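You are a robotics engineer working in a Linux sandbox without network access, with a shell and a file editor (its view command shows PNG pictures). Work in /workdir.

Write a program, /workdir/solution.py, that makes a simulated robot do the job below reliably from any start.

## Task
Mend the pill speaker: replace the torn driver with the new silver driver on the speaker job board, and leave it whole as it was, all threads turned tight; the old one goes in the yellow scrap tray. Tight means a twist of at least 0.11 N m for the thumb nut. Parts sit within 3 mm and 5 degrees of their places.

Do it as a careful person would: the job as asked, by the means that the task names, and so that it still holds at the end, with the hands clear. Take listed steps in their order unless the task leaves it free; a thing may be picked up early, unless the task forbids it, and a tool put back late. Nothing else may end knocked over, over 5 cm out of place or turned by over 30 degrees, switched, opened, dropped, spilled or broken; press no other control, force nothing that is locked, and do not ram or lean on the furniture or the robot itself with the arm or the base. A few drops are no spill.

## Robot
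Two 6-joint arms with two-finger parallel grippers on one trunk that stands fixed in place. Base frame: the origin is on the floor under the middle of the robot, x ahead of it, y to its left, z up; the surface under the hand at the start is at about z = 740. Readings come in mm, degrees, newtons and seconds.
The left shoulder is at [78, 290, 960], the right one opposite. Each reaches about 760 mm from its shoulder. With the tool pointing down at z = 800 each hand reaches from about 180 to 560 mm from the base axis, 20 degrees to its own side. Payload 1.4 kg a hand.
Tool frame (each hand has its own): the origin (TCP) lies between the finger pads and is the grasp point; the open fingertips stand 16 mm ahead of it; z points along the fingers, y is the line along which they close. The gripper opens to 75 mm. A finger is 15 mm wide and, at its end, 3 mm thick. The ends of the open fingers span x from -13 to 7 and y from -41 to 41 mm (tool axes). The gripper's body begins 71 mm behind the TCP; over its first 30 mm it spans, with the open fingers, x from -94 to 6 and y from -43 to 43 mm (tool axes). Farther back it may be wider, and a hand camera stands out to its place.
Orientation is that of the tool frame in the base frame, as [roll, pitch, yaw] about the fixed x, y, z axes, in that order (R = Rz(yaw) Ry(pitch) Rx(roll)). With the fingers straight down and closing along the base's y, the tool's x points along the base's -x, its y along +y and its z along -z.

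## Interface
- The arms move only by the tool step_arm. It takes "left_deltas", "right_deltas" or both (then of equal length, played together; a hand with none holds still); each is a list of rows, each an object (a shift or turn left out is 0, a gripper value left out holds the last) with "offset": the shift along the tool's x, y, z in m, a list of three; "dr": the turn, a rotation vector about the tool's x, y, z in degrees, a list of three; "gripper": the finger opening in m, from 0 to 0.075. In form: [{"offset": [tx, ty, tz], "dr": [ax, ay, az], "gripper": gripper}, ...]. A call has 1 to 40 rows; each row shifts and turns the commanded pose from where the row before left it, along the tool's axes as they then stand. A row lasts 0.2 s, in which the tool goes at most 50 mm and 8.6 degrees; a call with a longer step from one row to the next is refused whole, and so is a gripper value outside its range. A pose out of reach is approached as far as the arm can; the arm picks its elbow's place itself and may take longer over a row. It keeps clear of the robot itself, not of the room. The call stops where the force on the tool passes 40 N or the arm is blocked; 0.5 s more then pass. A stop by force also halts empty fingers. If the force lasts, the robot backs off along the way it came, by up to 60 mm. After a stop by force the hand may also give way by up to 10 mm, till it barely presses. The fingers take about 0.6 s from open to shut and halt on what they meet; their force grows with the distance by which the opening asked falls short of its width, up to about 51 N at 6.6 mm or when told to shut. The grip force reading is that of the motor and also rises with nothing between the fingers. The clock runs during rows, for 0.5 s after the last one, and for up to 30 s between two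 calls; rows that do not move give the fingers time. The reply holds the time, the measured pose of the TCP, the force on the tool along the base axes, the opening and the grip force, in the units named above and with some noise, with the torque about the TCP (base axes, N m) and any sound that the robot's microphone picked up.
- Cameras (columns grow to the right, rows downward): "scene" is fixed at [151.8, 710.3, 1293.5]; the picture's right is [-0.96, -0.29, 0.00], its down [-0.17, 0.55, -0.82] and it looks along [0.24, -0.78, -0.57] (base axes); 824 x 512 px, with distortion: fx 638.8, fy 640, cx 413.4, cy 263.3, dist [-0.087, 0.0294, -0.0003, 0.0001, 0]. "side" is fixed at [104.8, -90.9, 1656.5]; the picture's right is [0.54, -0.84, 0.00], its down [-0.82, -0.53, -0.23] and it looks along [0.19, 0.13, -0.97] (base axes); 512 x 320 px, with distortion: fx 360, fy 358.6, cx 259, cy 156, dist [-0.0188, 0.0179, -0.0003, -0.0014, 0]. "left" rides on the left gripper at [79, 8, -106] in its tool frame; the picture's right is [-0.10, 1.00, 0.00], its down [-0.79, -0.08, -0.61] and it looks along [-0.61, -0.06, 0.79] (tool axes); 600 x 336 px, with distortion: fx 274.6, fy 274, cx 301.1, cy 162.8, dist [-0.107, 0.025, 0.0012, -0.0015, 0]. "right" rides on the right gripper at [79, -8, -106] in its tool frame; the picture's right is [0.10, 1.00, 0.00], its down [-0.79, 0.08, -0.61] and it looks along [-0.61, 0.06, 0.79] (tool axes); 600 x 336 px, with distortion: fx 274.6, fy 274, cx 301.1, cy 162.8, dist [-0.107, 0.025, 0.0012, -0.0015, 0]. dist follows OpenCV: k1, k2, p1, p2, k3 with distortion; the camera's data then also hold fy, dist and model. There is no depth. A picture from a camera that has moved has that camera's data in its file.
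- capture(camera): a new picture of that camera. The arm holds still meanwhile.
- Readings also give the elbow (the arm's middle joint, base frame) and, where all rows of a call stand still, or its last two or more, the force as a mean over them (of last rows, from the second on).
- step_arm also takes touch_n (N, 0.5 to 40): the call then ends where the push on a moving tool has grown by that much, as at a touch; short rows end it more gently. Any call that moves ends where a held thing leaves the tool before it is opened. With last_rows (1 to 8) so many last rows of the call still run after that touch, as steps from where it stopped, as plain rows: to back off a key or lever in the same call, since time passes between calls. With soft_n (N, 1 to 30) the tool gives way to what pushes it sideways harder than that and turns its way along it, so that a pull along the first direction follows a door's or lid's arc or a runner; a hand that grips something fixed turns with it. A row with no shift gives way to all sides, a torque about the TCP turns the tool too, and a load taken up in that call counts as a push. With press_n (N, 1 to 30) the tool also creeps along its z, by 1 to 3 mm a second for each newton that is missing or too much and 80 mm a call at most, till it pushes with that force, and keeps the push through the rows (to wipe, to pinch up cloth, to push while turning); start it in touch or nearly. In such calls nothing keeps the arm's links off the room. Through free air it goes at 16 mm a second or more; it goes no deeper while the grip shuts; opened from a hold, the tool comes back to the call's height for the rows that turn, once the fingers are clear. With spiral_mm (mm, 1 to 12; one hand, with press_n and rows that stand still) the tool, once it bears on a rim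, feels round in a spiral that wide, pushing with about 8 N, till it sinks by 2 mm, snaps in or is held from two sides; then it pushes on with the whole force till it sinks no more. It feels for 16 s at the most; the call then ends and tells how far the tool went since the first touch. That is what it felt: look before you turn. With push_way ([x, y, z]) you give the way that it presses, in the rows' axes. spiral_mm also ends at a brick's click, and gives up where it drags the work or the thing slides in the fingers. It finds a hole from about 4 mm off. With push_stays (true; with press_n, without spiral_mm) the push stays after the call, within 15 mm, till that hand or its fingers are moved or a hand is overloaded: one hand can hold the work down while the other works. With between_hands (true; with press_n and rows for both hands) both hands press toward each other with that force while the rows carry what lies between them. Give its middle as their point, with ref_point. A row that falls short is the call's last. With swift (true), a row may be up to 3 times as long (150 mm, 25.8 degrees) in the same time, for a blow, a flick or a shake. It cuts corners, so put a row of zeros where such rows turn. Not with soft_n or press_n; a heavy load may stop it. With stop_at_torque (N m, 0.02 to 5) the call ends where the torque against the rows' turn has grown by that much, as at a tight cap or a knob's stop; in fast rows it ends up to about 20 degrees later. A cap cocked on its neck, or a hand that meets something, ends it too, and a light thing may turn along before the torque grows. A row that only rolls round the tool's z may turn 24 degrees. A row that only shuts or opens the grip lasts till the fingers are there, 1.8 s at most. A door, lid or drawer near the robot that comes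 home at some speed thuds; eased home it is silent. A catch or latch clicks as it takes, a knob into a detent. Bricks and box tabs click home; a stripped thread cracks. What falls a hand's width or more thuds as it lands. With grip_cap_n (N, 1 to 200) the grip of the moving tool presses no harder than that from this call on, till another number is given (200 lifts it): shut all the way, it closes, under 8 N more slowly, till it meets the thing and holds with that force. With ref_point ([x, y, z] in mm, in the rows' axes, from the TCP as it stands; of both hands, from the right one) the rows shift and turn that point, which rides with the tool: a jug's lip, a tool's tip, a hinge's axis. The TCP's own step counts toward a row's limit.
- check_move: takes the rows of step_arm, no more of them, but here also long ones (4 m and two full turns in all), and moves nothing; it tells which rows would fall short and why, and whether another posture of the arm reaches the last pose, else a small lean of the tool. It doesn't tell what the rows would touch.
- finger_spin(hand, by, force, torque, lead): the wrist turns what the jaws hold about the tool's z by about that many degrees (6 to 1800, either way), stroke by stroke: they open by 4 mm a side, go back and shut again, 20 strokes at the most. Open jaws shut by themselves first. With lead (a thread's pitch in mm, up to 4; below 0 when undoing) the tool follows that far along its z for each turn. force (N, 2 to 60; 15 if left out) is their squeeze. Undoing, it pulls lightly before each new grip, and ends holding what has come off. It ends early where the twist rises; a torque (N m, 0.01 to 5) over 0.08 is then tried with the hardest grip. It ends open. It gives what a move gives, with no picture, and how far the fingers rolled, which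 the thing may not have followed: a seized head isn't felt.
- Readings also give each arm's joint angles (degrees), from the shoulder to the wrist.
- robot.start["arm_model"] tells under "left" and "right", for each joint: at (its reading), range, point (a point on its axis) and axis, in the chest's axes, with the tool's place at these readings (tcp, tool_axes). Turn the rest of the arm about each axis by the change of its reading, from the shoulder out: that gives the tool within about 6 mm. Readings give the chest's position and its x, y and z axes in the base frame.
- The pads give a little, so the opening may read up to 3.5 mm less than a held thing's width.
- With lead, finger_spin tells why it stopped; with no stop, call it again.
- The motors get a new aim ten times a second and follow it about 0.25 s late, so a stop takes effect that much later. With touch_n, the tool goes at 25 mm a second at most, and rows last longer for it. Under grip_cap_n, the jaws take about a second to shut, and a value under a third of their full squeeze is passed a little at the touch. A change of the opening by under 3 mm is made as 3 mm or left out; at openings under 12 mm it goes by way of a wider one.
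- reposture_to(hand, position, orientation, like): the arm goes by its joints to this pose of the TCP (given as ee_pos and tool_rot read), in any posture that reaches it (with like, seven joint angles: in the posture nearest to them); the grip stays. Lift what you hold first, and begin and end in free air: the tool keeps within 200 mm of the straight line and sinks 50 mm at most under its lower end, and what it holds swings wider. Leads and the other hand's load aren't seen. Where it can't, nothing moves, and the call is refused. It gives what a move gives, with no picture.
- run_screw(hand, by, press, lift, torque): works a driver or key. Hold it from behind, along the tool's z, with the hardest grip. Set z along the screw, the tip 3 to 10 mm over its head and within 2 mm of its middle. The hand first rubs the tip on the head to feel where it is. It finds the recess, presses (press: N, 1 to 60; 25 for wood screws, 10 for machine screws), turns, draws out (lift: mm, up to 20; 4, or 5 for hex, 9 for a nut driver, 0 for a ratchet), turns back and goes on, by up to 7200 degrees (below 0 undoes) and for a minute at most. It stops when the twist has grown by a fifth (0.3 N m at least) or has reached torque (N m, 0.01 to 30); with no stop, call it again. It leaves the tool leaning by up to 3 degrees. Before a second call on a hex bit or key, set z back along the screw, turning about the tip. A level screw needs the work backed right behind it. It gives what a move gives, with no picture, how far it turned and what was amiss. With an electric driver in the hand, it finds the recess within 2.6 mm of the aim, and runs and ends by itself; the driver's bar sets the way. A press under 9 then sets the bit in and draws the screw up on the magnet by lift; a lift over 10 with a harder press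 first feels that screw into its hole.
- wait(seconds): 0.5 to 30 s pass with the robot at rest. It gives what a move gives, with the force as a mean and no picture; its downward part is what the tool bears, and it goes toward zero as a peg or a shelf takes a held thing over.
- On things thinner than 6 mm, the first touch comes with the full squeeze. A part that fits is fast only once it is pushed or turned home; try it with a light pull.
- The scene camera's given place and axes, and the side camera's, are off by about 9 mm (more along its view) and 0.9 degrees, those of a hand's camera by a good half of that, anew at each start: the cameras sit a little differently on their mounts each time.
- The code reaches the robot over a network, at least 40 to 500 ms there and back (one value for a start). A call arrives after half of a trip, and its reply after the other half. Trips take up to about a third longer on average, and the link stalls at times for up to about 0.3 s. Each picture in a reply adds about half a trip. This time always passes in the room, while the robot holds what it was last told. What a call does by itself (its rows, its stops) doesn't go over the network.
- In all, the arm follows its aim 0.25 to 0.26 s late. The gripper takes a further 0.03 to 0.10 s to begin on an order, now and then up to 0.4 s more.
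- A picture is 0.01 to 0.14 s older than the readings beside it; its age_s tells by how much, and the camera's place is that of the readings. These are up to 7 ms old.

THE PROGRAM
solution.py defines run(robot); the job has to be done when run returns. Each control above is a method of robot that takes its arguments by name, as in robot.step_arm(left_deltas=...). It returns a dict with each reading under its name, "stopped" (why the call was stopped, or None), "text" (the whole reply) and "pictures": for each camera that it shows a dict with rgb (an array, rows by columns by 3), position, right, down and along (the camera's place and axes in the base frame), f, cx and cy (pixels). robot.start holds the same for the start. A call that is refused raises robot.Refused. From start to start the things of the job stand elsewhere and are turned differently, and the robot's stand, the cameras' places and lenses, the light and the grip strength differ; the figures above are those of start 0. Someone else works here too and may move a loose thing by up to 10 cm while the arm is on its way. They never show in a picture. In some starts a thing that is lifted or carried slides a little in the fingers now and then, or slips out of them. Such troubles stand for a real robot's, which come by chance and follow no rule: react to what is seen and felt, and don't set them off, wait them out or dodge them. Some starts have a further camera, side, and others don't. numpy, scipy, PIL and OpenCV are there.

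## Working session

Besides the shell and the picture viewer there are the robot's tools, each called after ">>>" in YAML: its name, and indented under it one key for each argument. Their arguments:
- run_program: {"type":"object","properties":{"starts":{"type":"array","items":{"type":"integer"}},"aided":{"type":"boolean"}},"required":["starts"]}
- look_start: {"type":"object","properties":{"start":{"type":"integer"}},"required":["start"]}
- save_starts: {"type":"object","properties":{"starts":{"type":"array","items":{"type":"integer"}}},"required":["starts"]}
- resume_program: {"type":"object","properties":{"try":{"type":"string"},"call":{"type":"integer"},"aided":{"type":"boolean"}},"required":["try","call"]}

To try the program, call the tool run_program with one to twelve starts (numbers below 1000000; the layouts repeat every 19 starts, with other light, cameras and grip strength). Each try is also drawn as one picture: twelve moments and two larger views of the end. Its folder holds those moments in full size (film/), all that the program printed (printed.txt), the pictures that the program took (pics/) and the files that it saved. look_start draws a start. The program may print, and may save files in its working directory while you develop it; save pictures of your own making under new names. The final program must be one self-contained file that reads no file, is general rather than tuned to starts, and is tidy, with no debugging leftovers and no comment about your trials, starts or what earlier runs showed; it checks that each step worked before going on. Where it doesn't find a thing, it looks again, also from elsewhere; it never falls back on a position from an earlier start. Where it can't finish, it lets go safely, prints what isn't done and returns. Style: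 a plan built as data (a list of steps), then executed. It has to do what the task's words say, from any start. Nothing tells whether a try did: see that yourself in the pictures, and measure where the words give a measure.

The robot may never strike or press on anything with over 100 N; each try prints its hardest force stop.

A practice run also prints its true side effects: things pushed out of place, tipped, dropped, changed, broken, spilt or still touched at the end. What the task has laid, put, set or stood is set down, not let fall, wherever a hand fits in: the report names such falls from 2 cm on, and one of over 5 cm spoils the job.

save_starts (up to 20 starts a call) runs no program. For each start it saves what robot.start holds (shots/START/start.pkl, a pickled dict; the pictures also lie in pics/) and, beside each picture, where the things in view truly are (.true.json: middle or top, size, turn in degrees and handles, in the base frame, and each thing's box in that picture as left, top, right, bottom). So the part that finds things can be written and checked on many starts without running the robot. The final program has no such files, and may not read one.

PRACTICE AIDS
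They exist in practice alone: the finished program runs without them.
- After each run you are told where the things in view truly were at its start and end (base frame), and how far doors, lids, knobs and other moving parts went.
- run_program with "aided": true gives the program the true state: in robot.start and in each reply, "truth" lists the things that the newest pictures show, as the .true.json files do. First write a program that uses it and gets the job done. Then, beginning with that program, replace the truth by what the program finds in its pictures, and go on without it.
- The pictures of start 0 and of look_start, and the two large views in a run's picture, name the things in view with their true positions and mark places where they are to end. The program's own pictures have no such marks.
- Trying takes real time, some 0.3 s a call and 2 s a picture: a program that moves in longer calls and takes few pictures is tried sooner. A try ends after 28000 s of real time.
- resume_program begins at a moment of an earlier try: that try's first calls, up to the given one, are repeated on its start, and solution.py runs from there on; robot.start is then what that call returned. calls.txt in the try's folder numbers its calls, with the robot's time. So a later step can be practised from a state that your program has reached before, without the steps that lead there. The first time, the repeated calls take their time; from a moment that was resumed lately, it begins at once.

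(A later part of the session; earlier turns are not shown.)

```bash
cd /workdir && cat src/30_arm.py src/40_parts.py src/50_bench.py
```

```text
# ---------------------------------------------------------------- arms

FRICTION = np.array([0.3, 0.85, 0.85, 0.6, 0.65, 0.55])     # degrees a joint trails its aim, as a rule
STIFFNESS = np.radians([80, 80, 80, 10, 10, 10])            # N m per degree
POSTURE = np.array([0, 30, 75, 72, 90, 0.0])
STILL = {"offset": [0, 0, 0]}
PLAY = np.array([0.17, 0.04, 0.02, 0.03, 0.06, 0.03])       # degrees a link trails its motor


def tool_reading(reply, side):
    return pose_of(reply[side + "_ee_pos"],
                   Rotation.from_euler("xyz", reply[side + "_tool_rot"], degrees=True).as_matrix())


def camera_reading(picture):
    axes = np.array([picture["right"], picture["down"], picture["along"]]).T
    return pose_of(picture["position"], Rotation.from_matrix(axes).as_matrix())


class Arm:
    """One arm: its readings, its calibration, and moves that allow for its soft joints."""

    def __init__(self, robot, side):
        start = robot.start
        self.robot, self.side, self.sign = robot, side, 1 if side == "left" else -1
        self.chain = Chain(start["arm_model"][side], pose_of(start["chest position"], np.array(start["chest axes"]).T))
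        self.set_errors(np.zeros((3, 6)))
        self.mount = self.given_mount = inv(tool_reading(start, side)) @ camera_reading(start["pictures"][side])
        self.load, self.droop, self.friction = np.zeros(6), np.zeros(6), FRICTION.copy()
        self.other, self.part, self.unsure = None, None, False
        self.note(start)
        self.aim = self.joints

    def note(self, reply):
        self.reply = reply
        joints = np.array(reply[self.side + "_joint angles"])[Chain.USED]
        self.joints = self.chain.inverse(tool_reading(reply, self.side), joints)[0]
        if reply.get("stopped"):
            self.aim, self.unsure = self.joints, True
        self.width = reply[self.side + "_width"]
        self.force = np.array(reply.get(self.side + "_mean force", reply[self.side + "_contact_force"]))

    def call(self, control, **arguments):
        reply = control(**arguments)
        self.note(reply)
        self.other.note(reply)
        return reply

    # -- where the links truly are

    def set_errors(self, errors):
        """Rows, each in units of its likely size: the joints' offsets, their sag, the shift of the arm's base."""
        self.errors = errors
        middle = at(400, 0, 800)
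        self.base = middle @ nudged(np.eye(4), errors[2] * [20, 20, 20, 0.5, 0.5, 0.5]) @ inv(middle)

    def strain(self, joints):
        """How hard the wrist's weight bears on each joint, compared with the usual posture."""
        pose, slope = self.chain.forward(joints)
        lever = pose[..., None, :3, :3] @ np.array([-44, 0, -110.0])
        weight = np.degrees(slope[..., 2, :]) + np.cross(np.swapaxes(slope[..., 3:, :], -1, -2), lever)[..., 2]
        return weight / 100 + [0, 4, 2.6, 0, 0, 0]

    def links(self, joints, strain=None):
        strain = self.strain(joints) if strain is None else strain
        return joints + self.errors[0] * [0.6, 0.7, 0.7, 3, 1.5, 3] + self.errors[1] * strain * 0.3

    def trail(self):
        return PLAY * np.clip((self.aim - self.joints) / 0.3, -1, 1)

    @property
    def pose(self):
        return self.base @ self.chain.forward(self.links(self.joints) - self.trail())[0]

    def solve(self, poses, start=None):
        """Joint readings at which the tool truly stands at the poses, and the degrees left to the limits."""
        if start is None:
            start = np.broadcast_to(POSTURE, poses.shape[:-2] + (6,)).copy()
            bearing = self.bearing(poses @ [-44, 0, -190, 1])
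            start[..., 0] = bearing * self.chain.axes[0, 2]
            start[..., 5] = wrapped(bearing - heading_of(poses)) * self.chain.axes[0, 2]
        links, miss = self.chain.inverse(inv(self.base) @ poses, start)
        joints = 2 * links - self.links(links)
        joints += links - self.links(joints)
        room = np.minimum(joints - self.chain.low, self.chain.high - joints)
        room[..., 2] -= 15
        return joints, np.where(miss < 0.5, room.min(-1), -90)

    # -- moving

    def bend(self, joints, load):
        """How far the aim must lead the joints for the tool to give a force (N) and a torque (N m)."""
        slope = self.chain.forward(joints)[1]
        return np.einsum("...ij,i->...j", slope, load * np.r_[[np.degrees(1e-3)] * 3, 1, 1, 1]) / STIFFNESS

    def rows(self, aims, grip=None, swift=False):
        """Rows for step_arm that take the aim through these joint values."""
        rows, poses = [], self.chain.forward(np.vstack([self.aim, aims]))[0]
        for before, after in zip(poses, poses[1:]):
            whole = gap(before, after)
            parts = int(max(norm(whole[:3]) / 48, norm(whole[3:]) / 8.3) / (3 if swift else 1)) + 1
            for part in range(parts):
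                axes = nudged(before, whole * part / parts)[:3, :3]
                rows.append({"offset": (whole[:3] @ axes / parts / 1000).tolist(),
                             "dr": (whole[3:] @ axes / parts).tolist()})
        if grip is not None:
            rows[0]["gripper"] = grip / 1000
        self.aim = aims[-1]
        return rows

    def lead(self, poses):
        """Aims that take the tool through the poses, ahead of its friction and its load."""
        joints, room = self.solve(np.array(poses))
        if room[1:].min() < -60 or room[-1] < 0:
            raise Trouble(f"the {self.side} arm can't reach {poses[-1][:3, 3].round()}")
        way, ways, reached = np.clip((self.aim - self.joints - self.droop) / self.friction, -1, 1), [], joints[0]
        for target in joints[1:]:
            moves = abs(target - reached) > 0.04
            way, reached = np.where(moves, np.sign(target - reached), way), np.where(moves, target, reached)
            ways.append(way)
        self.way = np.where(abs(joints[-1] - joints[max(-3, -len(joints))]) > 0.4, way, 0)
        aims = joints + np.array(ways[:1] + ways) * (self.friction + PLAY) + self.droop + self.bend(joints, self.load)
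        return np.clip(aims, self.chain.low + 0.5, self.chain.high - 0.5)

    def bearing(self, point):
        way = np.asarray(point)[..., :2] - self.chain.points[0, :2]
        return np.degrees(np.arctan2(way[..., 1], way[..., 0]))

    def line(self, start, end, speed):
        """Poses after start up to end, so many mm apart, turning the way that the wrist can."""
        first, last = (self.bearing(pose[:3, 3]) + wrapped(heading_of(pose) - self.bearing(pose[:3, 3]))
                       for pose in (start, end))
        rest = gap(start, nudged(end, np.r_[0, 0, 0, 0, 0, first - last]))
        count = int(max(norm(rest[:3]) / speed, (norm(rest[3:]) + abs(last - first)) / min(7, speed / 3))) + 1
        return [nudged(nudged(start, rest * share), np.r_[0, 0, 0, 0, 0, (last - first) * share])
                for share in np.arange(1, count + 1) / count]

    def path(self, goals, speed):
        poses = [self.pose]
        for goal in goals:
            poses += self.line(poses[-1], goal, speed)
        return self.lead(poses)

    def send(self, rows, rest=1, **options):
        rows = rows + [STILL] * rest
        for first in range(0, len(rows), 40):
            reply = self.call(self.robot.step_arm, **{self.side + "_deltas": rows[first:first + 40]}, **options)
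            if reply["stopped"]:
                if "stop_at_torque" in options and "torque" in reply["stopped"]:
                    return True
                raise Trouble(f"the {self.side} arm {reply['stopped'].split(';')[0]}")
        return False

    def reset(self):
        """Tell the arm to stand where it is, so that its aim is known again."""
        pose = self.chain.forward(self.joints)[0]
        joints = self.joints
        self.call(self.robot.reposture_to, hand=self.side, position=pose[:3, 3].tolist(),
                  orientation=Rotation.from_matrix(pose[:3, :3]).as_euler("xyz", degrees=True).tolist(),
                  like=np.insert(joints, 2, 0).tolist())
        self.aim, self.unsure = joints, False

    def move(self, *goals, speed=35, grip=None, rest=1, free=True):
        """Go through the goals; in free air, learn from the end how far the joints trail."""
        self.send(self.rows(self.path(goals, speed), grip), rest)
        if free and rest:
            lag = self.aim - self.joints - self.bend(self.joints, self.load)
            surprise = np.clip(lag - self.droop - self.way * self.friction, -0.5, 0.5)
            self.droop = self.droop + 0.12 * surprise * abs(self.way)
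            self.friction = np.maximum(0.1, self.friction + 0.12 * surprise * self.way)

    def approach(self, goal, tolerance):
        """Come down onto a pose, with every joint running in, and again with a trim till it is met."""
        target, above = self.solve(np.array([goal, raised(goal, 12)]))[0]
        way = np.where(target - above < -0.2, -1, 1)
        run = way * np.maximum(abs(target - above), [0.6, 0.6, 0.6, 1, 1, 1])
        middle, ahead, trim = target + self.droop + self.bend(target, self.load), way * (self.friction + PLAY), 0
        for attempt in range(6):
            back = middle - run - ahead
            self.send(self.rows(np.array([(self.aim + back) / 2, back, back]
                                         + [middle + ahead + trim - run * share for share in (0.75, 0.5, 0.25, 0)])))
            miss = gap(goal, self.pose)
            if max(norm(miss[:2]), abs(miss[2]) / 3, 1.5 * norm(miss[3:])) < tolerance * (1 + attempt / 8):
                break
            trim = trim + (1 if attempt == 0 else 0.6) * (target - self.joints + self.trail())

    def onward(self, drop, speed=3):
        """Go on straight down, keeping each joint's lead."""
        start = self.pose
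        joints = self.solve(np.array([start] + self.line(start, raised(start, -drop), speed)))[0]
        self.send(self.rows(self.aim + joints[1:] - joints[0]))

    def pushing(self, joints, force):
        """Rows that make the tool, held at these joints, push upward with a force (downward below 0)."""
        aim = joints + self.droop + self.bend(joints, np.array([0, 0, force, 0, 0, 0.0]))
        return self.rows(self.aim + np.outer([0.25, 0.5, 0.75, 1], aim - self.aim))

    def grip(self, width, force=200):
        self.send([{"gripper": width / 1000}], rest=0, grip_cap_n=force)

    # -- looking

    def look(self):
        """A picture of the hand's camera, with the gripper masked out."""
        picture = self.robot.capture(camera=self.side)["pictures"][self.side]
        self.joints = self.chain.inverse(camera_reading(picture) @ inv(self.given_mount), self.joints)[0]
        tool = self.pose
        view = View(picture, tool @ self.mount)
        view.tool, view.joints, view.trail, view.arm = tool, self.joints, self.trail(), self.side
        outline = np.vstack([FINGER, [[5, 0, -50], [5, 30, -62], [-55, 25, -62]]]) + [0, self.width / 2, 0]
        for side in (1, -1):
            view.hide(placed(tool, outline[:7] * [1, side, 1]))
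            view.hide(placed(tool, outline[[0, 1, 6, 7, 8, 9, 10]] * [1, side, 1]))
        view.free[258:, 100:500] = 0
        return view


# ---------------------------------------------------------------- the parts
# A part's frame has its origin in the middle of its underside, and x along its length.

BOARD = 749.0
GRILLE_TOP = BOARD + 60
STUD_X, DRIVER_X, STUD_TOP = 92.8, 47.8, 54.7
DARK, PALE = np.ones(3) / 3, -np.ones(3) / 3
BRASS, BLUE, GREEN = np.array([-0.6, -0.2, 0.8]), np.array([1, 0, -1.0]), np.array([1, -1, 0.0])

HOLES, STUDS = (DRIVER_X, -DRIVER_X), (STUD_X, -STUD_X)

NUT_EDGES = [Edge(np.vstack([disc(10.2, 0), disc(10.2, 10)]), BRASS)]
DRIVER_EDGES = [Edge(np.vstack([disc(19, 23), disc(18.3, 24.3), disc(16.7, 25)]), DARK), Edge(slab(46, 46, 4.5, 23))] + [
    Edge(disc(1.7, 23, x, y), DARK) for x in (-18, 18) for y in (-18, 18)]
GASKET_EDGES = [Edge(np.vstack([slab(212, 50, 25, 0), slab(212, 50, 25, 5)]), BLUE)] + [
    Edge(disc(19.8, z, x), -BLUE, side) for x in HOLES for z, side in ((0, -1), (5, 1))]
PLATE_EDGES = [Edge(slab(212, 50, 25, 4)), Edge(slab(212, 50, 25, 0), None, 1), Edge(slab(30, 12, 0.5, 13))] + [
    Edge(disc(19.8, z, x), None, side) for x in HOLES for z, side in ((0, -1), (4, 0))] + [Edge(disc(3, 4, x)) for x in STUDS]
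UNDER_PLATE_EDGES = [Edge(slab(212, 50, 25, 35.7), BLUE, 1)] + [Edge(disc(19.8, 35.7, x), -BLUE, -1) for x in HOLES]
CIRCUIT_EDGES = [Edge(slab(34, 38.5, 0.5, 27.3), GREEN)]


def shifted(edges, pose):
    return [Edge(placed(pose, edge.solid), edge.colour, edge.side) for edge in edges]


def stud_edges(low, colour):
    return [Edge(np.vstack([disc(2.5, low, x), disc(2.5, STUD_TOP - 1.2, x), disc(1.4, STUD_TOP, x)]), colour)
            for x in STUDS]


class Part:
    """A thing of the job: its shape, how it is gripped, and where it is now."""

    def __init__(self, name, size, edges, across, tips, headings, seat=None, entry=0, force=30, weight=0.0):
        self.name, self.size, self.edges = name, size, edges
        self.across, self.tips, self.headings = across, tips, headings      # grip: width, fingertips' height, ways
        self.force, self.weight = force, weight
        self.seat, self.entry = seat, entry     # its place in the housing, and the height at which it is free of it
        self.seated = seat is not None
        self.pose = self.held = self.spot = None

    def grasp(self, heading, lean=0):
        return hand_at(0, 0, self.tips + 16, heading, lean)

    def hull(self):
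        length, width, height = self.size
        radius = width / 2 if length > 2 * width or width < 30 else 4
        return np.vstack([slab(length, width, radius, 0), slab(length, width, radius, height)])


def make_parts():
    along, any_way = (0, 180), tuple(range(0, 360, 30))
    square = (0, 90, 180, 270)
    parts = [
        Part("speaker", (230, 58, 60), None, 58, 3, along, force=60, weight=6),
        Part("grille", (230, 58, 38), None, 58, 12, along, at(z=22), 24, force=60, weight=1),
        Part("left nut", (20.4, 20.4, 10), NUT_EDGES, 20, 0, any_way, at(STUD_X, 0, 45), 10),
        Part("right nut", (20.4, 20.4, 10), NUT_EDGES, 20, 0, any_way, at(-STUD_X, 0, 45), 10),
        Part("plate", (212, 50, 13), PLATE_EDGES, 30, 5, (90, 270), at(z=40.7), 14, weight=0.5),
        Part("gasket", (212, 50, 5), GASKET_EDGES, 50, -0.5, along, at(z=35.7), 19),
        Part("good driver", (46, 46, 25), DRIVER_EDGES, 46, 16, square, at(-DRIVER_X, 0, 12.6), 16),
        Part("torn driver", (46, 46, 25), DRIVER_EDGES, 46, 16, square, at(DRIVER_X, 0, 12.6), 16, weight=0.5),
        Part("new driver", (46, 46, 25), DRIVER_EDGES, 46, 16, square, None, 16, weight=0.5)]
    return {part.name: part for part in parts}


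# ---------------------------------------------------------------- the bench

def viewpoint(target, heading, lean, distance):
    """The tool pose whose camera sees the target above the fingers, from that distance."""
    pose = hand_at(heading=heading, lean=lean)
    return at(*(np.asarray(target) - pose[:3, :3] @ ([79, 0, -106] + distance * np.array([-0.37, 0, 0.93])))) @ pose


class Bench:
    def __init__(self, robot):
        self.robot = robot
        self.left, self.right = Arm(robot, "left"), Arm(robot, "right")
        self.arms = (self.left, self.right)
        self.left.other, self.right.other = self.right, self.left
        self.speaker = None
        self.sightings, self.stands = [], []

    def together(self, rows):
        """Play rows, given by arm, on both arms at once."""
        length = max(len(part) for part in rows.values()) + 2
        reply = self.left.call(self.robot.step_arm, **{arm.side + "_deltas": part + [STILL] * (length - len(part))
                                                       for arm, part in rows.items()})
        if reply["stopped"]:
            raise Trouble(f"the arms {reply['stopped'].split(';')[0]}")

    def park(self, arm):
        home = hand_at(270, arm.sign * 330, 960)
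        arm.move(raised(arm.pose, max(0, 890 - arm.pose[2, 3])), home, speed=45, rest=0)

    def learn_camera(self, arm):
        """Find where the camera sits on its hand, from the fingers' outlines against the room."""
        for attempt in range(3):
            shots = []
            for width in (35, 75):
                views = []
                for k in (0, 1) if width == 35 else (1, 0):
                    arm.move(hand_at(360, arm.sign * (220 + 40 * k), 1080 + 20 * k,
                                     arm.sign * (5 + 10 * k + 20 * attempt), 62 + 6 * k + 8 * attempt),
                             speed=45, grip=width, rest=3)
                    views.append(arm.look())
                views[0].log = np.maximum(views[0].log, views[1].log)
                shots.append((views[0], arm.width))
            mount, agree = fit_mount(shots, arm.mount)
            if agree > 0.75:
                arm.mount = mount
                return
        raise Trouble(f"the {arm.side} camera doesn't show its fingers clearly")

    def calibrate(self):
        """Fit the joints' errors of both arms and the speaker's places to all sightings of the grille."""
        groups = [(arm, [np.array(column) for column in zip(*[s[1:] for s in self.sightings if s[0] == arm.side])])
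                  for arm in self.arms]
        groups = [(arm, columns, arm.strain(columns[0])) for arm, columns in groups if columns]
        count = 18 * len(groups)

        def misses(values):
            x, y, yaw = values[count:].reshape(-1, 3).T
            result, tops = [values[:count]], at(x, y, GRILLE_TOP, yaw)
            for (arm, columns, strain), errors in zip(groups, values[:count].reshape(-1, 3, 6)):
                joints, trail, stand, seen, weight = columns
                arm.set_errors(errors)
                tools = arm.base @ arm.chain.forward(arm.links(joints, strain) - trail)[0]
                result.append((weight @ gap(seen, inv(tools @ arm.mount) @ tops[stand])[..., None]).ravel())
                result.append((tools - arm.chain.forward(joints)[0])[:, :3, 3].mean(0) / 7)
            return np.concatenate(result)

        start = np.concatenate([arm.errors.ravel() for arm, _, _ in groups] + self.stands)
        values = least_squares(misses, start, loss="soft_l1", f_scale=3, x_scale="jac", max_nfev=20).x
        misses(values)
        self.stands = list(values[count:].reshape(-1, 3))
        x, y, yaw = self.stands[-1]
        self.speaker = at(x, y, BOARD, yaw)

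    def sight(self, arm):
        """Look at the grille on the speaker, and take what is seen into the calibration."""
        view = arm.look()
        found = sight_grille(view, raised(self.speaker, GRILLE_TOP - BOARD))
        if found is None:
            return False
        seen, weight = found
        top = view.pose @ seen
        if abs(wrapped(yaw_of(top) - yaw_of(self.speaker))) > 90:
            seen = seen @ at(yaw=180)
            top = view.pose @ seen
        known = sum(s[0] == arm.side for s in self.sightings) >= 3
        if not self.stands or norm(top[:2, 3] - self.speaker[:2, 3]) > (4 if known else 45):
            self.stands.append(np.r_[top[:2, 3], yaw_of(top)])
        self.sightings.append((arm.side, view.joints, view.trail, len(self.stands) - 1, seen, weight))
        self.calibrate()
        return True

    def learn_arm(self, arm):
        """Look at the grille from several sides."""
        seen = 0
        for swing, lean, distance, along in ((0, 10, 190, 0), (-50, 0, 170, 25), (-80, 15, 190, -25), (-30, 26, 170, 0),
                                             (25, -5, 170, -25), (80, 0, 175, 20), (55, 22, 200, 0)):
            target = placed(self.speaker, [along, 0, GRILLE_TOP - BOARD])
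            heading = arm.bearing(target) + arm.sign * swing
            if abs(wrapped(heading - yaw_of(self.speaker), 180)) < 45:
                target = placed(at(*placed(self.speaker, [0, 0, GRILLE_TOP - BOARD]), heading), [-35, 0, 0])
            for more in (0, 12, 24):
                pose = viewpoint(target, heading, lean + more, distance)
                pose = raised(pose, max(0, GRILLE_TOP + 40 - pose[2, 3]))
                if arm.solve(pose)[1] > 6:
                    if norm(pose[:2, 3] - arm.pose[:2, 3]) > 150:
                        arm.move(raised(pose, 40), speed=45, rest=0)
                    arm.move(pose, rest=2)
                    seen += self.sight(arm)
                    break
        if seen < 3:
            raise Trouble(f"the {arm.side} camera doesn't find the grille")
```

```bash
cd /workdir && cat src/60_skills.py
```

```text
# ---------------------------------------------------------------- handling

SWEEP = np.cumsum([0, 8, 16] + [22] * 8 + [16, 10, 5, 2.0])
SWEEP = SWEEP / SWEEP[-1]
SHELF_X, SHELF_TOP = 190, 846       # the robot's own base plate stands out over the bench
HAND = np.array([[x, y * side, z] for side in (1, -1)
                 for x, y, z in ((0, 0, 16), (0, 42, 16), (-49, 45, -32), (-94, 43, -71), (6, 55, -71), (100, 25, -95))])
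HALF_STROKE, PITCH = 108, 0.8
HOLD, PULL = hand_at(-35, 0, 17, 0, 36), hand_at(35, 0, 51, 180, 45)


class Hands(Bench):
    def __init__(self, robot):
        super().__init__(robot)
        self.parts = make_parts()

    def where(self, part):
        if part.held is not None:
            return next(arm for arm in self.arms if arm.part is part).pose @ part.held
        if part.name == "speaker":
            return self.speaker
        return self.speaker @ part.seat if part.seated else part.pose

    # -- seeing

    def speaker_edges(self):
        """What shows of the open speaker, with the parts that are in it now."""
        inside = {name: shifted(part.edges, part.seat) for name, part in self.parts.items() if part.seated and part.edges}
        if "plate" in inside:
            return inside["plate"] + UNDER_PLATE_EDGES + ([] if len(inside) > 4 else stud_edges(45, None))
        if "gasket" in inside:
            return inside["gasket"] + stud_edges(41, PALE)
        return sum(inside.values(), CIRCUIT_EDGES + stud_edges(37, PALE))

    def match(self, view, part, guess, spread=(3, 3, 1.5, 0.4, 0.4, 1.5), span=12, drops=(0,)):
        """The part's pose in a picture, close to a guess or so many mm under it, or None."""
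        if part.name == "grille" or part.name == "speaker" and self.parts["grille"].seated:
            top = at(z=part.size[2])
            found = sight_grille(view, guess @ top)
            if found is None:
                return None
            pose = view.pose @ found[0] @ inv(top)
            return pose @ at(yaw=180) if abs(wrapped(yaw_of(pose) - yaw_of(guess))) > 90 else pose
        edges, swing = part.edges or self.speaker_edges(), 0 if "nut" in part.name else 5
        pose, score = max((seek_shape(view, raised(guess, -drop), edges, span, swing) for drop in drops),
                          key=lambda found: found[1])
        pose, agree = fit_shape(view, pose, edges, spread, 5 if len(drops) > 1 else 3)
        LOG(view, part.name, guess, pose, edges, score, agree)
        return pose if agree > 0.4 else None

    def settle(self, part, pose):
        if part.name == "speaker":
            self.speaker = pose
        else:
            part.pose = pose

    def see(self, view, part):
        """Take the part's place from a picture; returns how far it is from where it was thought to be."""
        before = self.where(part)
        pose = self.match(view, part, before)
        if pose is None:
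            raise Lost(part)
        self.settle(part, pose)
        return norm(gap(before, pose)[:2])

    def search(self, arm, part):
        """Look for a part from above, round the place where it was last."""
        last = self.where(part)
        edges = part.edges or self.speaker_edges()
        for ahead, swing in ((0, 0), (70, 40), (-70, -40), (0, 80), (0, -80)):
            heading = arm.bearing(last[:3, 3]) + swing
            pose = at(*last[:2, 3], BOARD + 150, heading) @ hand_at(ahead - 35)
            if arm.solve(pose)[1] < 3:
                continue
            self.travel(arm, pose, grip=75)
            view = arm.look()
            for other in self.parts.values():
                if other is not part and other.edges is part.edges and other.held is None and self.where(other) is not None:
                    view.hide(placed(self.where(other), other.hull()), 5)
            guess = seek_shape(view, last, edges, 130, 0 if "nut" in part.name else 45)[0]
            pose = self.match(view, part, guess)
            if pose is not None:
                return self.settle(part, pose)
        raise Trouble(f"the {part.name} isn't to be found")

    def see_held(self, arm, fresh=False):
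        """Measure how the hand holds its part; returns the picture, with that part masked out."""
        view, part = arm.look(), arm.part
        tilts = np.where(abs(part.held[1, :2]) > 0.7, 4, 1.2)
        if "nut" in part.name:
            spread, span = ((3, 3, 0.3, 0.3, 0.3, 0), 8) if fresh else ((0.4, 0.4, 3, 0.3, 0.3, 0), 0)
        else:
            spread, span = (3, 3, 2, *tilts, 1.5), 8 if fresh else 3
        pose = self.match(view, part, view.tool @ part.held, spread, span, (0,) if fresh else (0, -3, 3, 6, 9))
        if pose is None:
            raise Trouble(f"the {part.name} has moved in the fingers")
        part.held = inv(view.tool) @ pose
        view.hide(placed(pose, part.hull()), 4)
        return view

    # -- moving

    def floor(self, points):
        """The height of whatever stands at or near the points."""
        height = np.where(points[..., 0] < SHELF_X, SHELF_TOP, BOARD + 18)
        for part in self.parts.values():
            pose = None if part.held is not None or part.seated else self.where(part)
            if pose is not None:
                length, width, tall = part.size
                local = abs(placed(inv(pose), points)[..., :2]) - [length / 2, width / 2]
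                height = np.where(norm(local.clip(0), axis=-1) < 22, np.maximum(height, BOARD + tall), height)
        return height

    def travel(self, arm, goal, grip=None):
        """Go to a pose over all that is in the way; what is carried stays as low as it can."""
        speed, margin = (45, 30) if arm.part is None else (20, 12)
        body = HAND
        if arm.part is not None:
            length, width, _ = arm.part.size
            under = [[x, y, 0] for x in np.linspace(-length / 2, length / 2, 7) for y in (-width / 2, width / 2)]
            body = np.vstack([body, placed(arm.part.held, under)])
        poses = [arm.pose] + arm.line(arm.pose, goal, speed)
        points = np.array([placed(pose, body) for pose in poses])
        lifts = ndi.maximum_filter1d((self.floor(points) + margin - points[..., 2]).max(1).clip(0), 3)
        arm.move(*[raised(pose, lift) for pose, lift in zip(poses, lifts)], goal, speed=speed * 1.2, grip=grip)
        if arm.unsure:
            arm.reset()
            arm.move(goal, speed=speed)

    def close_on(self, arm, part):
        """Shut the fingers on a part and measure how they hold it."""
        pose = self.where(part)
        arm.grip(0, part.force)
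        if not -3.5 < arm.width - part.across < 2:
            raise Trouble(f"the fingers missed the {part.name}")
        part.held = inv(arm.pose) @ pose
        part.held[1, 3] = -part.held[1, 2] * (part.tips + 16)
        if "nut" in part.name and not part.seated:
            part.held[2, 3] = 16
        arm.part, part.seated = part, False
        self.see_held(arm, fresh=True)

    def pick(self, arm, part, grasp):
        """Look at a part, grip it and lift it free."""
        for _ in range(4):
            self.travel(arm, raised(self.where(part) @ grasp, 40), grip=min(75, part.across + 22))
            try:
                if self.see(arm.look(), self.parts["speaker"] if part.seated else part) < 6:
                    break
            except Lost as lost:
                self.search(arm, lost.part)
        goal, lift = self.where(part) @ grasp, part.entry + 8 if part.seated else 12
        arm.approach(raised(goal, 18), 1.5)
        arm.onward(arm.pose[2, 3] - goal[2, 3] + (6 if part.tips <= 0 and not part.seated else 0), 5)
        SHOW(arm, 'pick ' + part.name, goal)
        self.close_on(arm, part)
        arm.load[2] = part.weight
        arm.move(raised(arm.pose, lift + 4), speed=4, free=False)

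    def let_go(self, arm, part):
        arm.load[:] = 0
        arm.send([{"gripper": min(75, part.across + 10) / 1000}], rest=0)
        arm.part = part.held = None
        arm.move(raised(arm.pose, part.size[2] - part.tips + 12), speed=8, rest=0)
        heading = heading_of(inv(self.where(part)) @ arm.pose)
        self.travel(arm, raised(self.where(part) @ part.grasp(heading), 45), grip=min(75, part.across + 25))
        return self.see(arm.look(), self.parts['speaker'] if part.seated else part)

    def put(self, arm, spot):
        """Set the held part down at a pose."""
        part = arm.part
        self.travel(arm, raised(spot @ inv(part.held), 22))
        if tilt_of(-arm.pose) < 30:
            self.see_held(arm)
        goal = spot @ inv(part.held)
        arm.move(raised(goal, 8), speed=6)
        arm.load[2] = -1.5
        arm.move(raised(goal, -2), speed=3, free=False)
        SHOW(arm, 'put ' + part.name, goal)
        pose = levelled(self.where(part), spot[2, 3])
        self.settle(part, pose)
        self.let_go(arm, part)

    def insert(self, arm, seat, entry):
        """Lower the held part onto a pose in the housing; it is free of the housing entry mm higher."""
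        part = arm.part

        def goal():
            return self.speaker @ seat @ inv(part.held)

        for attempt in range(4):
            hover = raised(goal(), max(entry + 8, STUD_TOP + 12 - seat[2, 3]))
            if abs(wrapped(heading_of(hover) - yaw_of(self.speaker), 180)) < 45:
                sides = [hover @ at(-10, side * 62, -10) for side in (1, -1)]
                aside = max(sides, key=lambda pose: arm.solve(pose)[1])
            else:
                aside = hover @ at(-30 - part.size[1] / 2, 0, -10)
            self.travel(arm, aside)
            self.see(self.see_held(arm), self.parts["speaker"])
            arm.move(raised(goal(), hover[2, 3] - goal()[2, 3] + 5), speed=15)
            arm.approach(raised(goal(), entry + 4), 0.5)
            SHOW(arm, 'hover ' + part.name, goal())
            self.see_held(arm)
            arm.onward(arm.pose[2, 3] - goal()[2, 3] + 3)
            SHOW(arm, 'down ' + part.name, goal())
            for radius in (0, 1.2, 2.2, 3.2):
                if arm.pose[2, 3] - goal()[2, 3] < entry / 2:
                    return
                middle = nudged(goal(), [0, 0, arm.pose[2, 3] - goal()[2, 3], 0, 0, 0])
                arm.load[2] = part.weight - 3
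                arm.move(*[nudged(middle, [radius * np.cos(a), radius * np.sin(a), 0, 0, 0, 0])
                           for a in np.linspace(0, 2 * np.pi, 13 if radius else 1)], speed=3, free=False)
                SHOW(arm, 'wiggle %.1f' % radius, goal())
            if arm.pose[2, 3] - goal()[2, 3] < entry / 2:
                return
            arm.load[2] = part.weight
            arm.move(raised(arm.pose, 15), speed=5, free=False)
        raise Trouble(f"the {part.name} doesn't go into its place")

    def fit(self, arm):
        """Put the held part into its seat and let go of it."""
        part = arm.part
        self.insert(arm, part.seat, part.entry)
        arm.load[2] = part.weight - 5
        arm.move(self.speaker @ part.seat @ inv(part.held), speed=3, free=False)
        SHOW(arm, 'seated', self.speaker @ part.seat @ inv(part.held))
        part.seated = True
        self.let_go(arm, part)

    # -- nuts

    def stroke(self, arm, nut, first, last, grip, step=None, bias=np.zeros(3), **options):
        """Set the grip, then turn the hand about the nut from one heading to another, swiftly or by steps."""
        shares = np.linspace(0, 1, int(abs(last - first) / step) + 2) if step else SWEEP
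        centre, travel = nut.pose[:3, 3] + [0, 0, 18], 0
        if grip < 20:
            travel = np.clip(PITCH * (last - first) / 360, BOARD + 45 - nut.pose[2, 3], BOARD + 50 - nut.pose[2, 3])
            nut.pose = raised(nut.pose, travel)
        poses = [hand_at(*centre + (bias + [0, 0, travel]) * share, first + (last - first) * share) for share in shares]
        rows = [{"gripper": grip / 1000}] + arm.rows(arm.lead(poses)[1:], swift=not step)
        return arm.send(rows, rest=0, **(options if step else {"swift": True}))

    def see_nut(self, arm, nut):
        """See the nut on its stud; the speaker is taken to have moved with it."""
        pose = self.match(arm.look(), nut, nut.pose, (3, 3, 0.01, 0, 0, 0))
        if pose is None:
            raise Trouble(f"the {nut.name} isn't on its stud")
        nut.pose = pose
        self.speaker = at(*(pose - self.speaker @ nut.seat)[:2, 3]) @ self.speaker
        return pose[:3, 3] + [0, 0, 18]

    def over_nut(self, arm, nut, swing):
        """Put the open fingers round a nut on its stud; returns the bearing about which the strokes swing."""
        facing = arm.bearing(self.where(nut)[:3, 3])
        self.travel(arm, hand_at(*self.where(nut)[:3, 3] + [0, 0, 65], facing), grip=36)
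        self.see(arm.look(), self.parts["speaker"])
        nut.pose = self.where(nut)
        arm.move(hand_at(*nut.pose[:3, 3] + [0, 0, 45], facing + swing))
        goal = hand_at(*self.see_nut(arm, nut), facing + swing)
        arm.move(raised(goal, 12), goal, speed=8)
        return facing

    def swing_back(self, arm, nut, first, last, bias):
        """Open, turn back and see the nut again; returns the bias that lands the next swing on it."""
        self.stroke(arm, nut, first, last, 36, bias=bias)
        centre = self.see_nut(arm, nut)
        return np.clip(bias - 0.6 * (arm.pose[:3, 3] - centre), -6, 6)

    def comes_off(self, arm, nut):
        """Lift the gripped nut, and see whether the plate stays behind."""
        here, speaker = arm.pose, self.parts["speaker"]
        held = inv(here) @ at(*here[:2, 3], nut.pose[2, 3])
        self.see(arm.look(), speaker)
        for lift in (26, 34):
            arm.move(raised(here, lift), speed=5, free=False)
            view = arm.look()
            view.hide(placed(view.tool @ held, nut.hull()), 4)
            pose = self.match(view, speaker, self.speaker)
            SHOW(arm, 'lift %s' % (pose is not None and gap(self.speaker, pose)), here)
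            if arm.pose[2, 3] > here[2, 3] + 16:
                if pose is None or norm(gap(self.speaker, pose)[:3]) > 5:
                    break
                nut.held, nut.seated, arm.part = held, False, nut
                self.see_held(arm, fresh=True)
                return True
        arm.move(here, speed=4, free=False)
        return False

    def unscrew(self, arm, nut):
        """Turn a nut off its stud, and end holding it."""
        facing, bias = self.over_nut(arm, nut, -HALF_STROKE), np.array([0, 0, 2.0])
        first, last = facing - HALF_STROKE, facing + HALF_STROKE
        for count in range(1, 20):
            self.stroke(arm, nut, first, last, 17)
            SHOW(arm, 'stroke %d' % count, hand_at(*nut.pose[:3, 3] + [0, 0, 18], last))
            if count >= 11 and self.comes_off(arm, nut):
                return
            bias = self.swing_back(arm, nut, last, first, bias)
        raise Trouble(f"the {nut.name} doesn't come off")

    def twist(self, arm):
        return arm.reply[arm.side + "_moment"][2]

    def screw(self, arm, nut):
        """Turn the nut that the hand has set on its stud till it is tight."""
        nut.pose = self.where(nut)
        facing, bias = arm.bearing(nut.pose[:3, 3]), np.array([0, 0, 2.0])
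        first, last = facing + HALF_STROKE, facing - HALF_STROKE
        arm.load[2] = -2
        self.stroke(arm, nut, facing + wrapped(heading_of(arm.pose) - facing), last, 17, 7)
        SHOW(arm, 'first', hand_at(*nut.pose[:3, 3] + [0, 0, 18], last))
        idle = [self.twist(arm)]
        arm.load[2], arm.part, nut.held, nut.seated = 0, None, None, True
        for count in range(2, 20):
            bias = self.swing_back(arm, nut, last, first, bias)
            if count < 10:
                self.stroke(arm, nut, first, last, 17)
                idle.append(self.twist(arm))
                continue
            arm.grip(0, 40)
            stopped = self.stroke(arm, nut, first, last, 0, 5, stop_at_torque=0.1)
            print('slow', stopped, arm.reply['stopped'], self.twist(arm), idle, heading_of(arm.pose))
            if stopped and self.tighten(arm, np.median(idle)):
                return
        raise Trouble(f"the {nut.name} doesn't get tight")

    def tighten(self, arm, idle):
        """Turn on in small steps till the twist is there."""
        for _ in range(8):
            start = arm.pose
            arm.send(arm.rows(arm.lead([start @ at(yaw=turn) for turn in (0, 2, 4)])[1:]))
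            print('tighten', self.twist(arm), heading_of(arm.pose), arm.width)
            if self.twist(arm) - idle > 0.2:
                return True
        return False

    # -- the grille

    def pull_grille(self, holder, puller):
        """One hand keeps the housing down while the other draws the grille off."""
        grille, frame = self.parts["grille"], self.speaker
        hold, pull = frame @ HOLD, frame @ PULL
        for arm in self.arms:
            arm.grip(0)
        held_at, pulled_at, before = holder.joints, puller.joints, puller.pose
        for force in range(8, 34, 3):
            self.together({holder: holder.pushing(held_at, -min(force + 8, 33)), puller: puller.pushing(pulled_at, force)})
            SHOW(puller, 'pull %d' % force, before)
            if puller.pose[2, 3] > before[2, 3] + 7:
                break
        self.together({holder: holder.pushing(held_at, 0), puller: puller.pushing(puller.joints, 3)})
        holder.grip(75)
        holder.move(frame @ at(-45, 0, 30) @ HOLD, frame @ at(-90, 0, 110) @ HOLD, speed=15)
        self.park(holder)
        grille.held, grille.seated, puller.part = inv(before) @ frame @ grille.seat, False, grille
        puller.load[2] = grille.weight
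        puller.move(raised(pull, 50), speed=8, free=False)
        SHOW(puller, 'pulled', pull)
```

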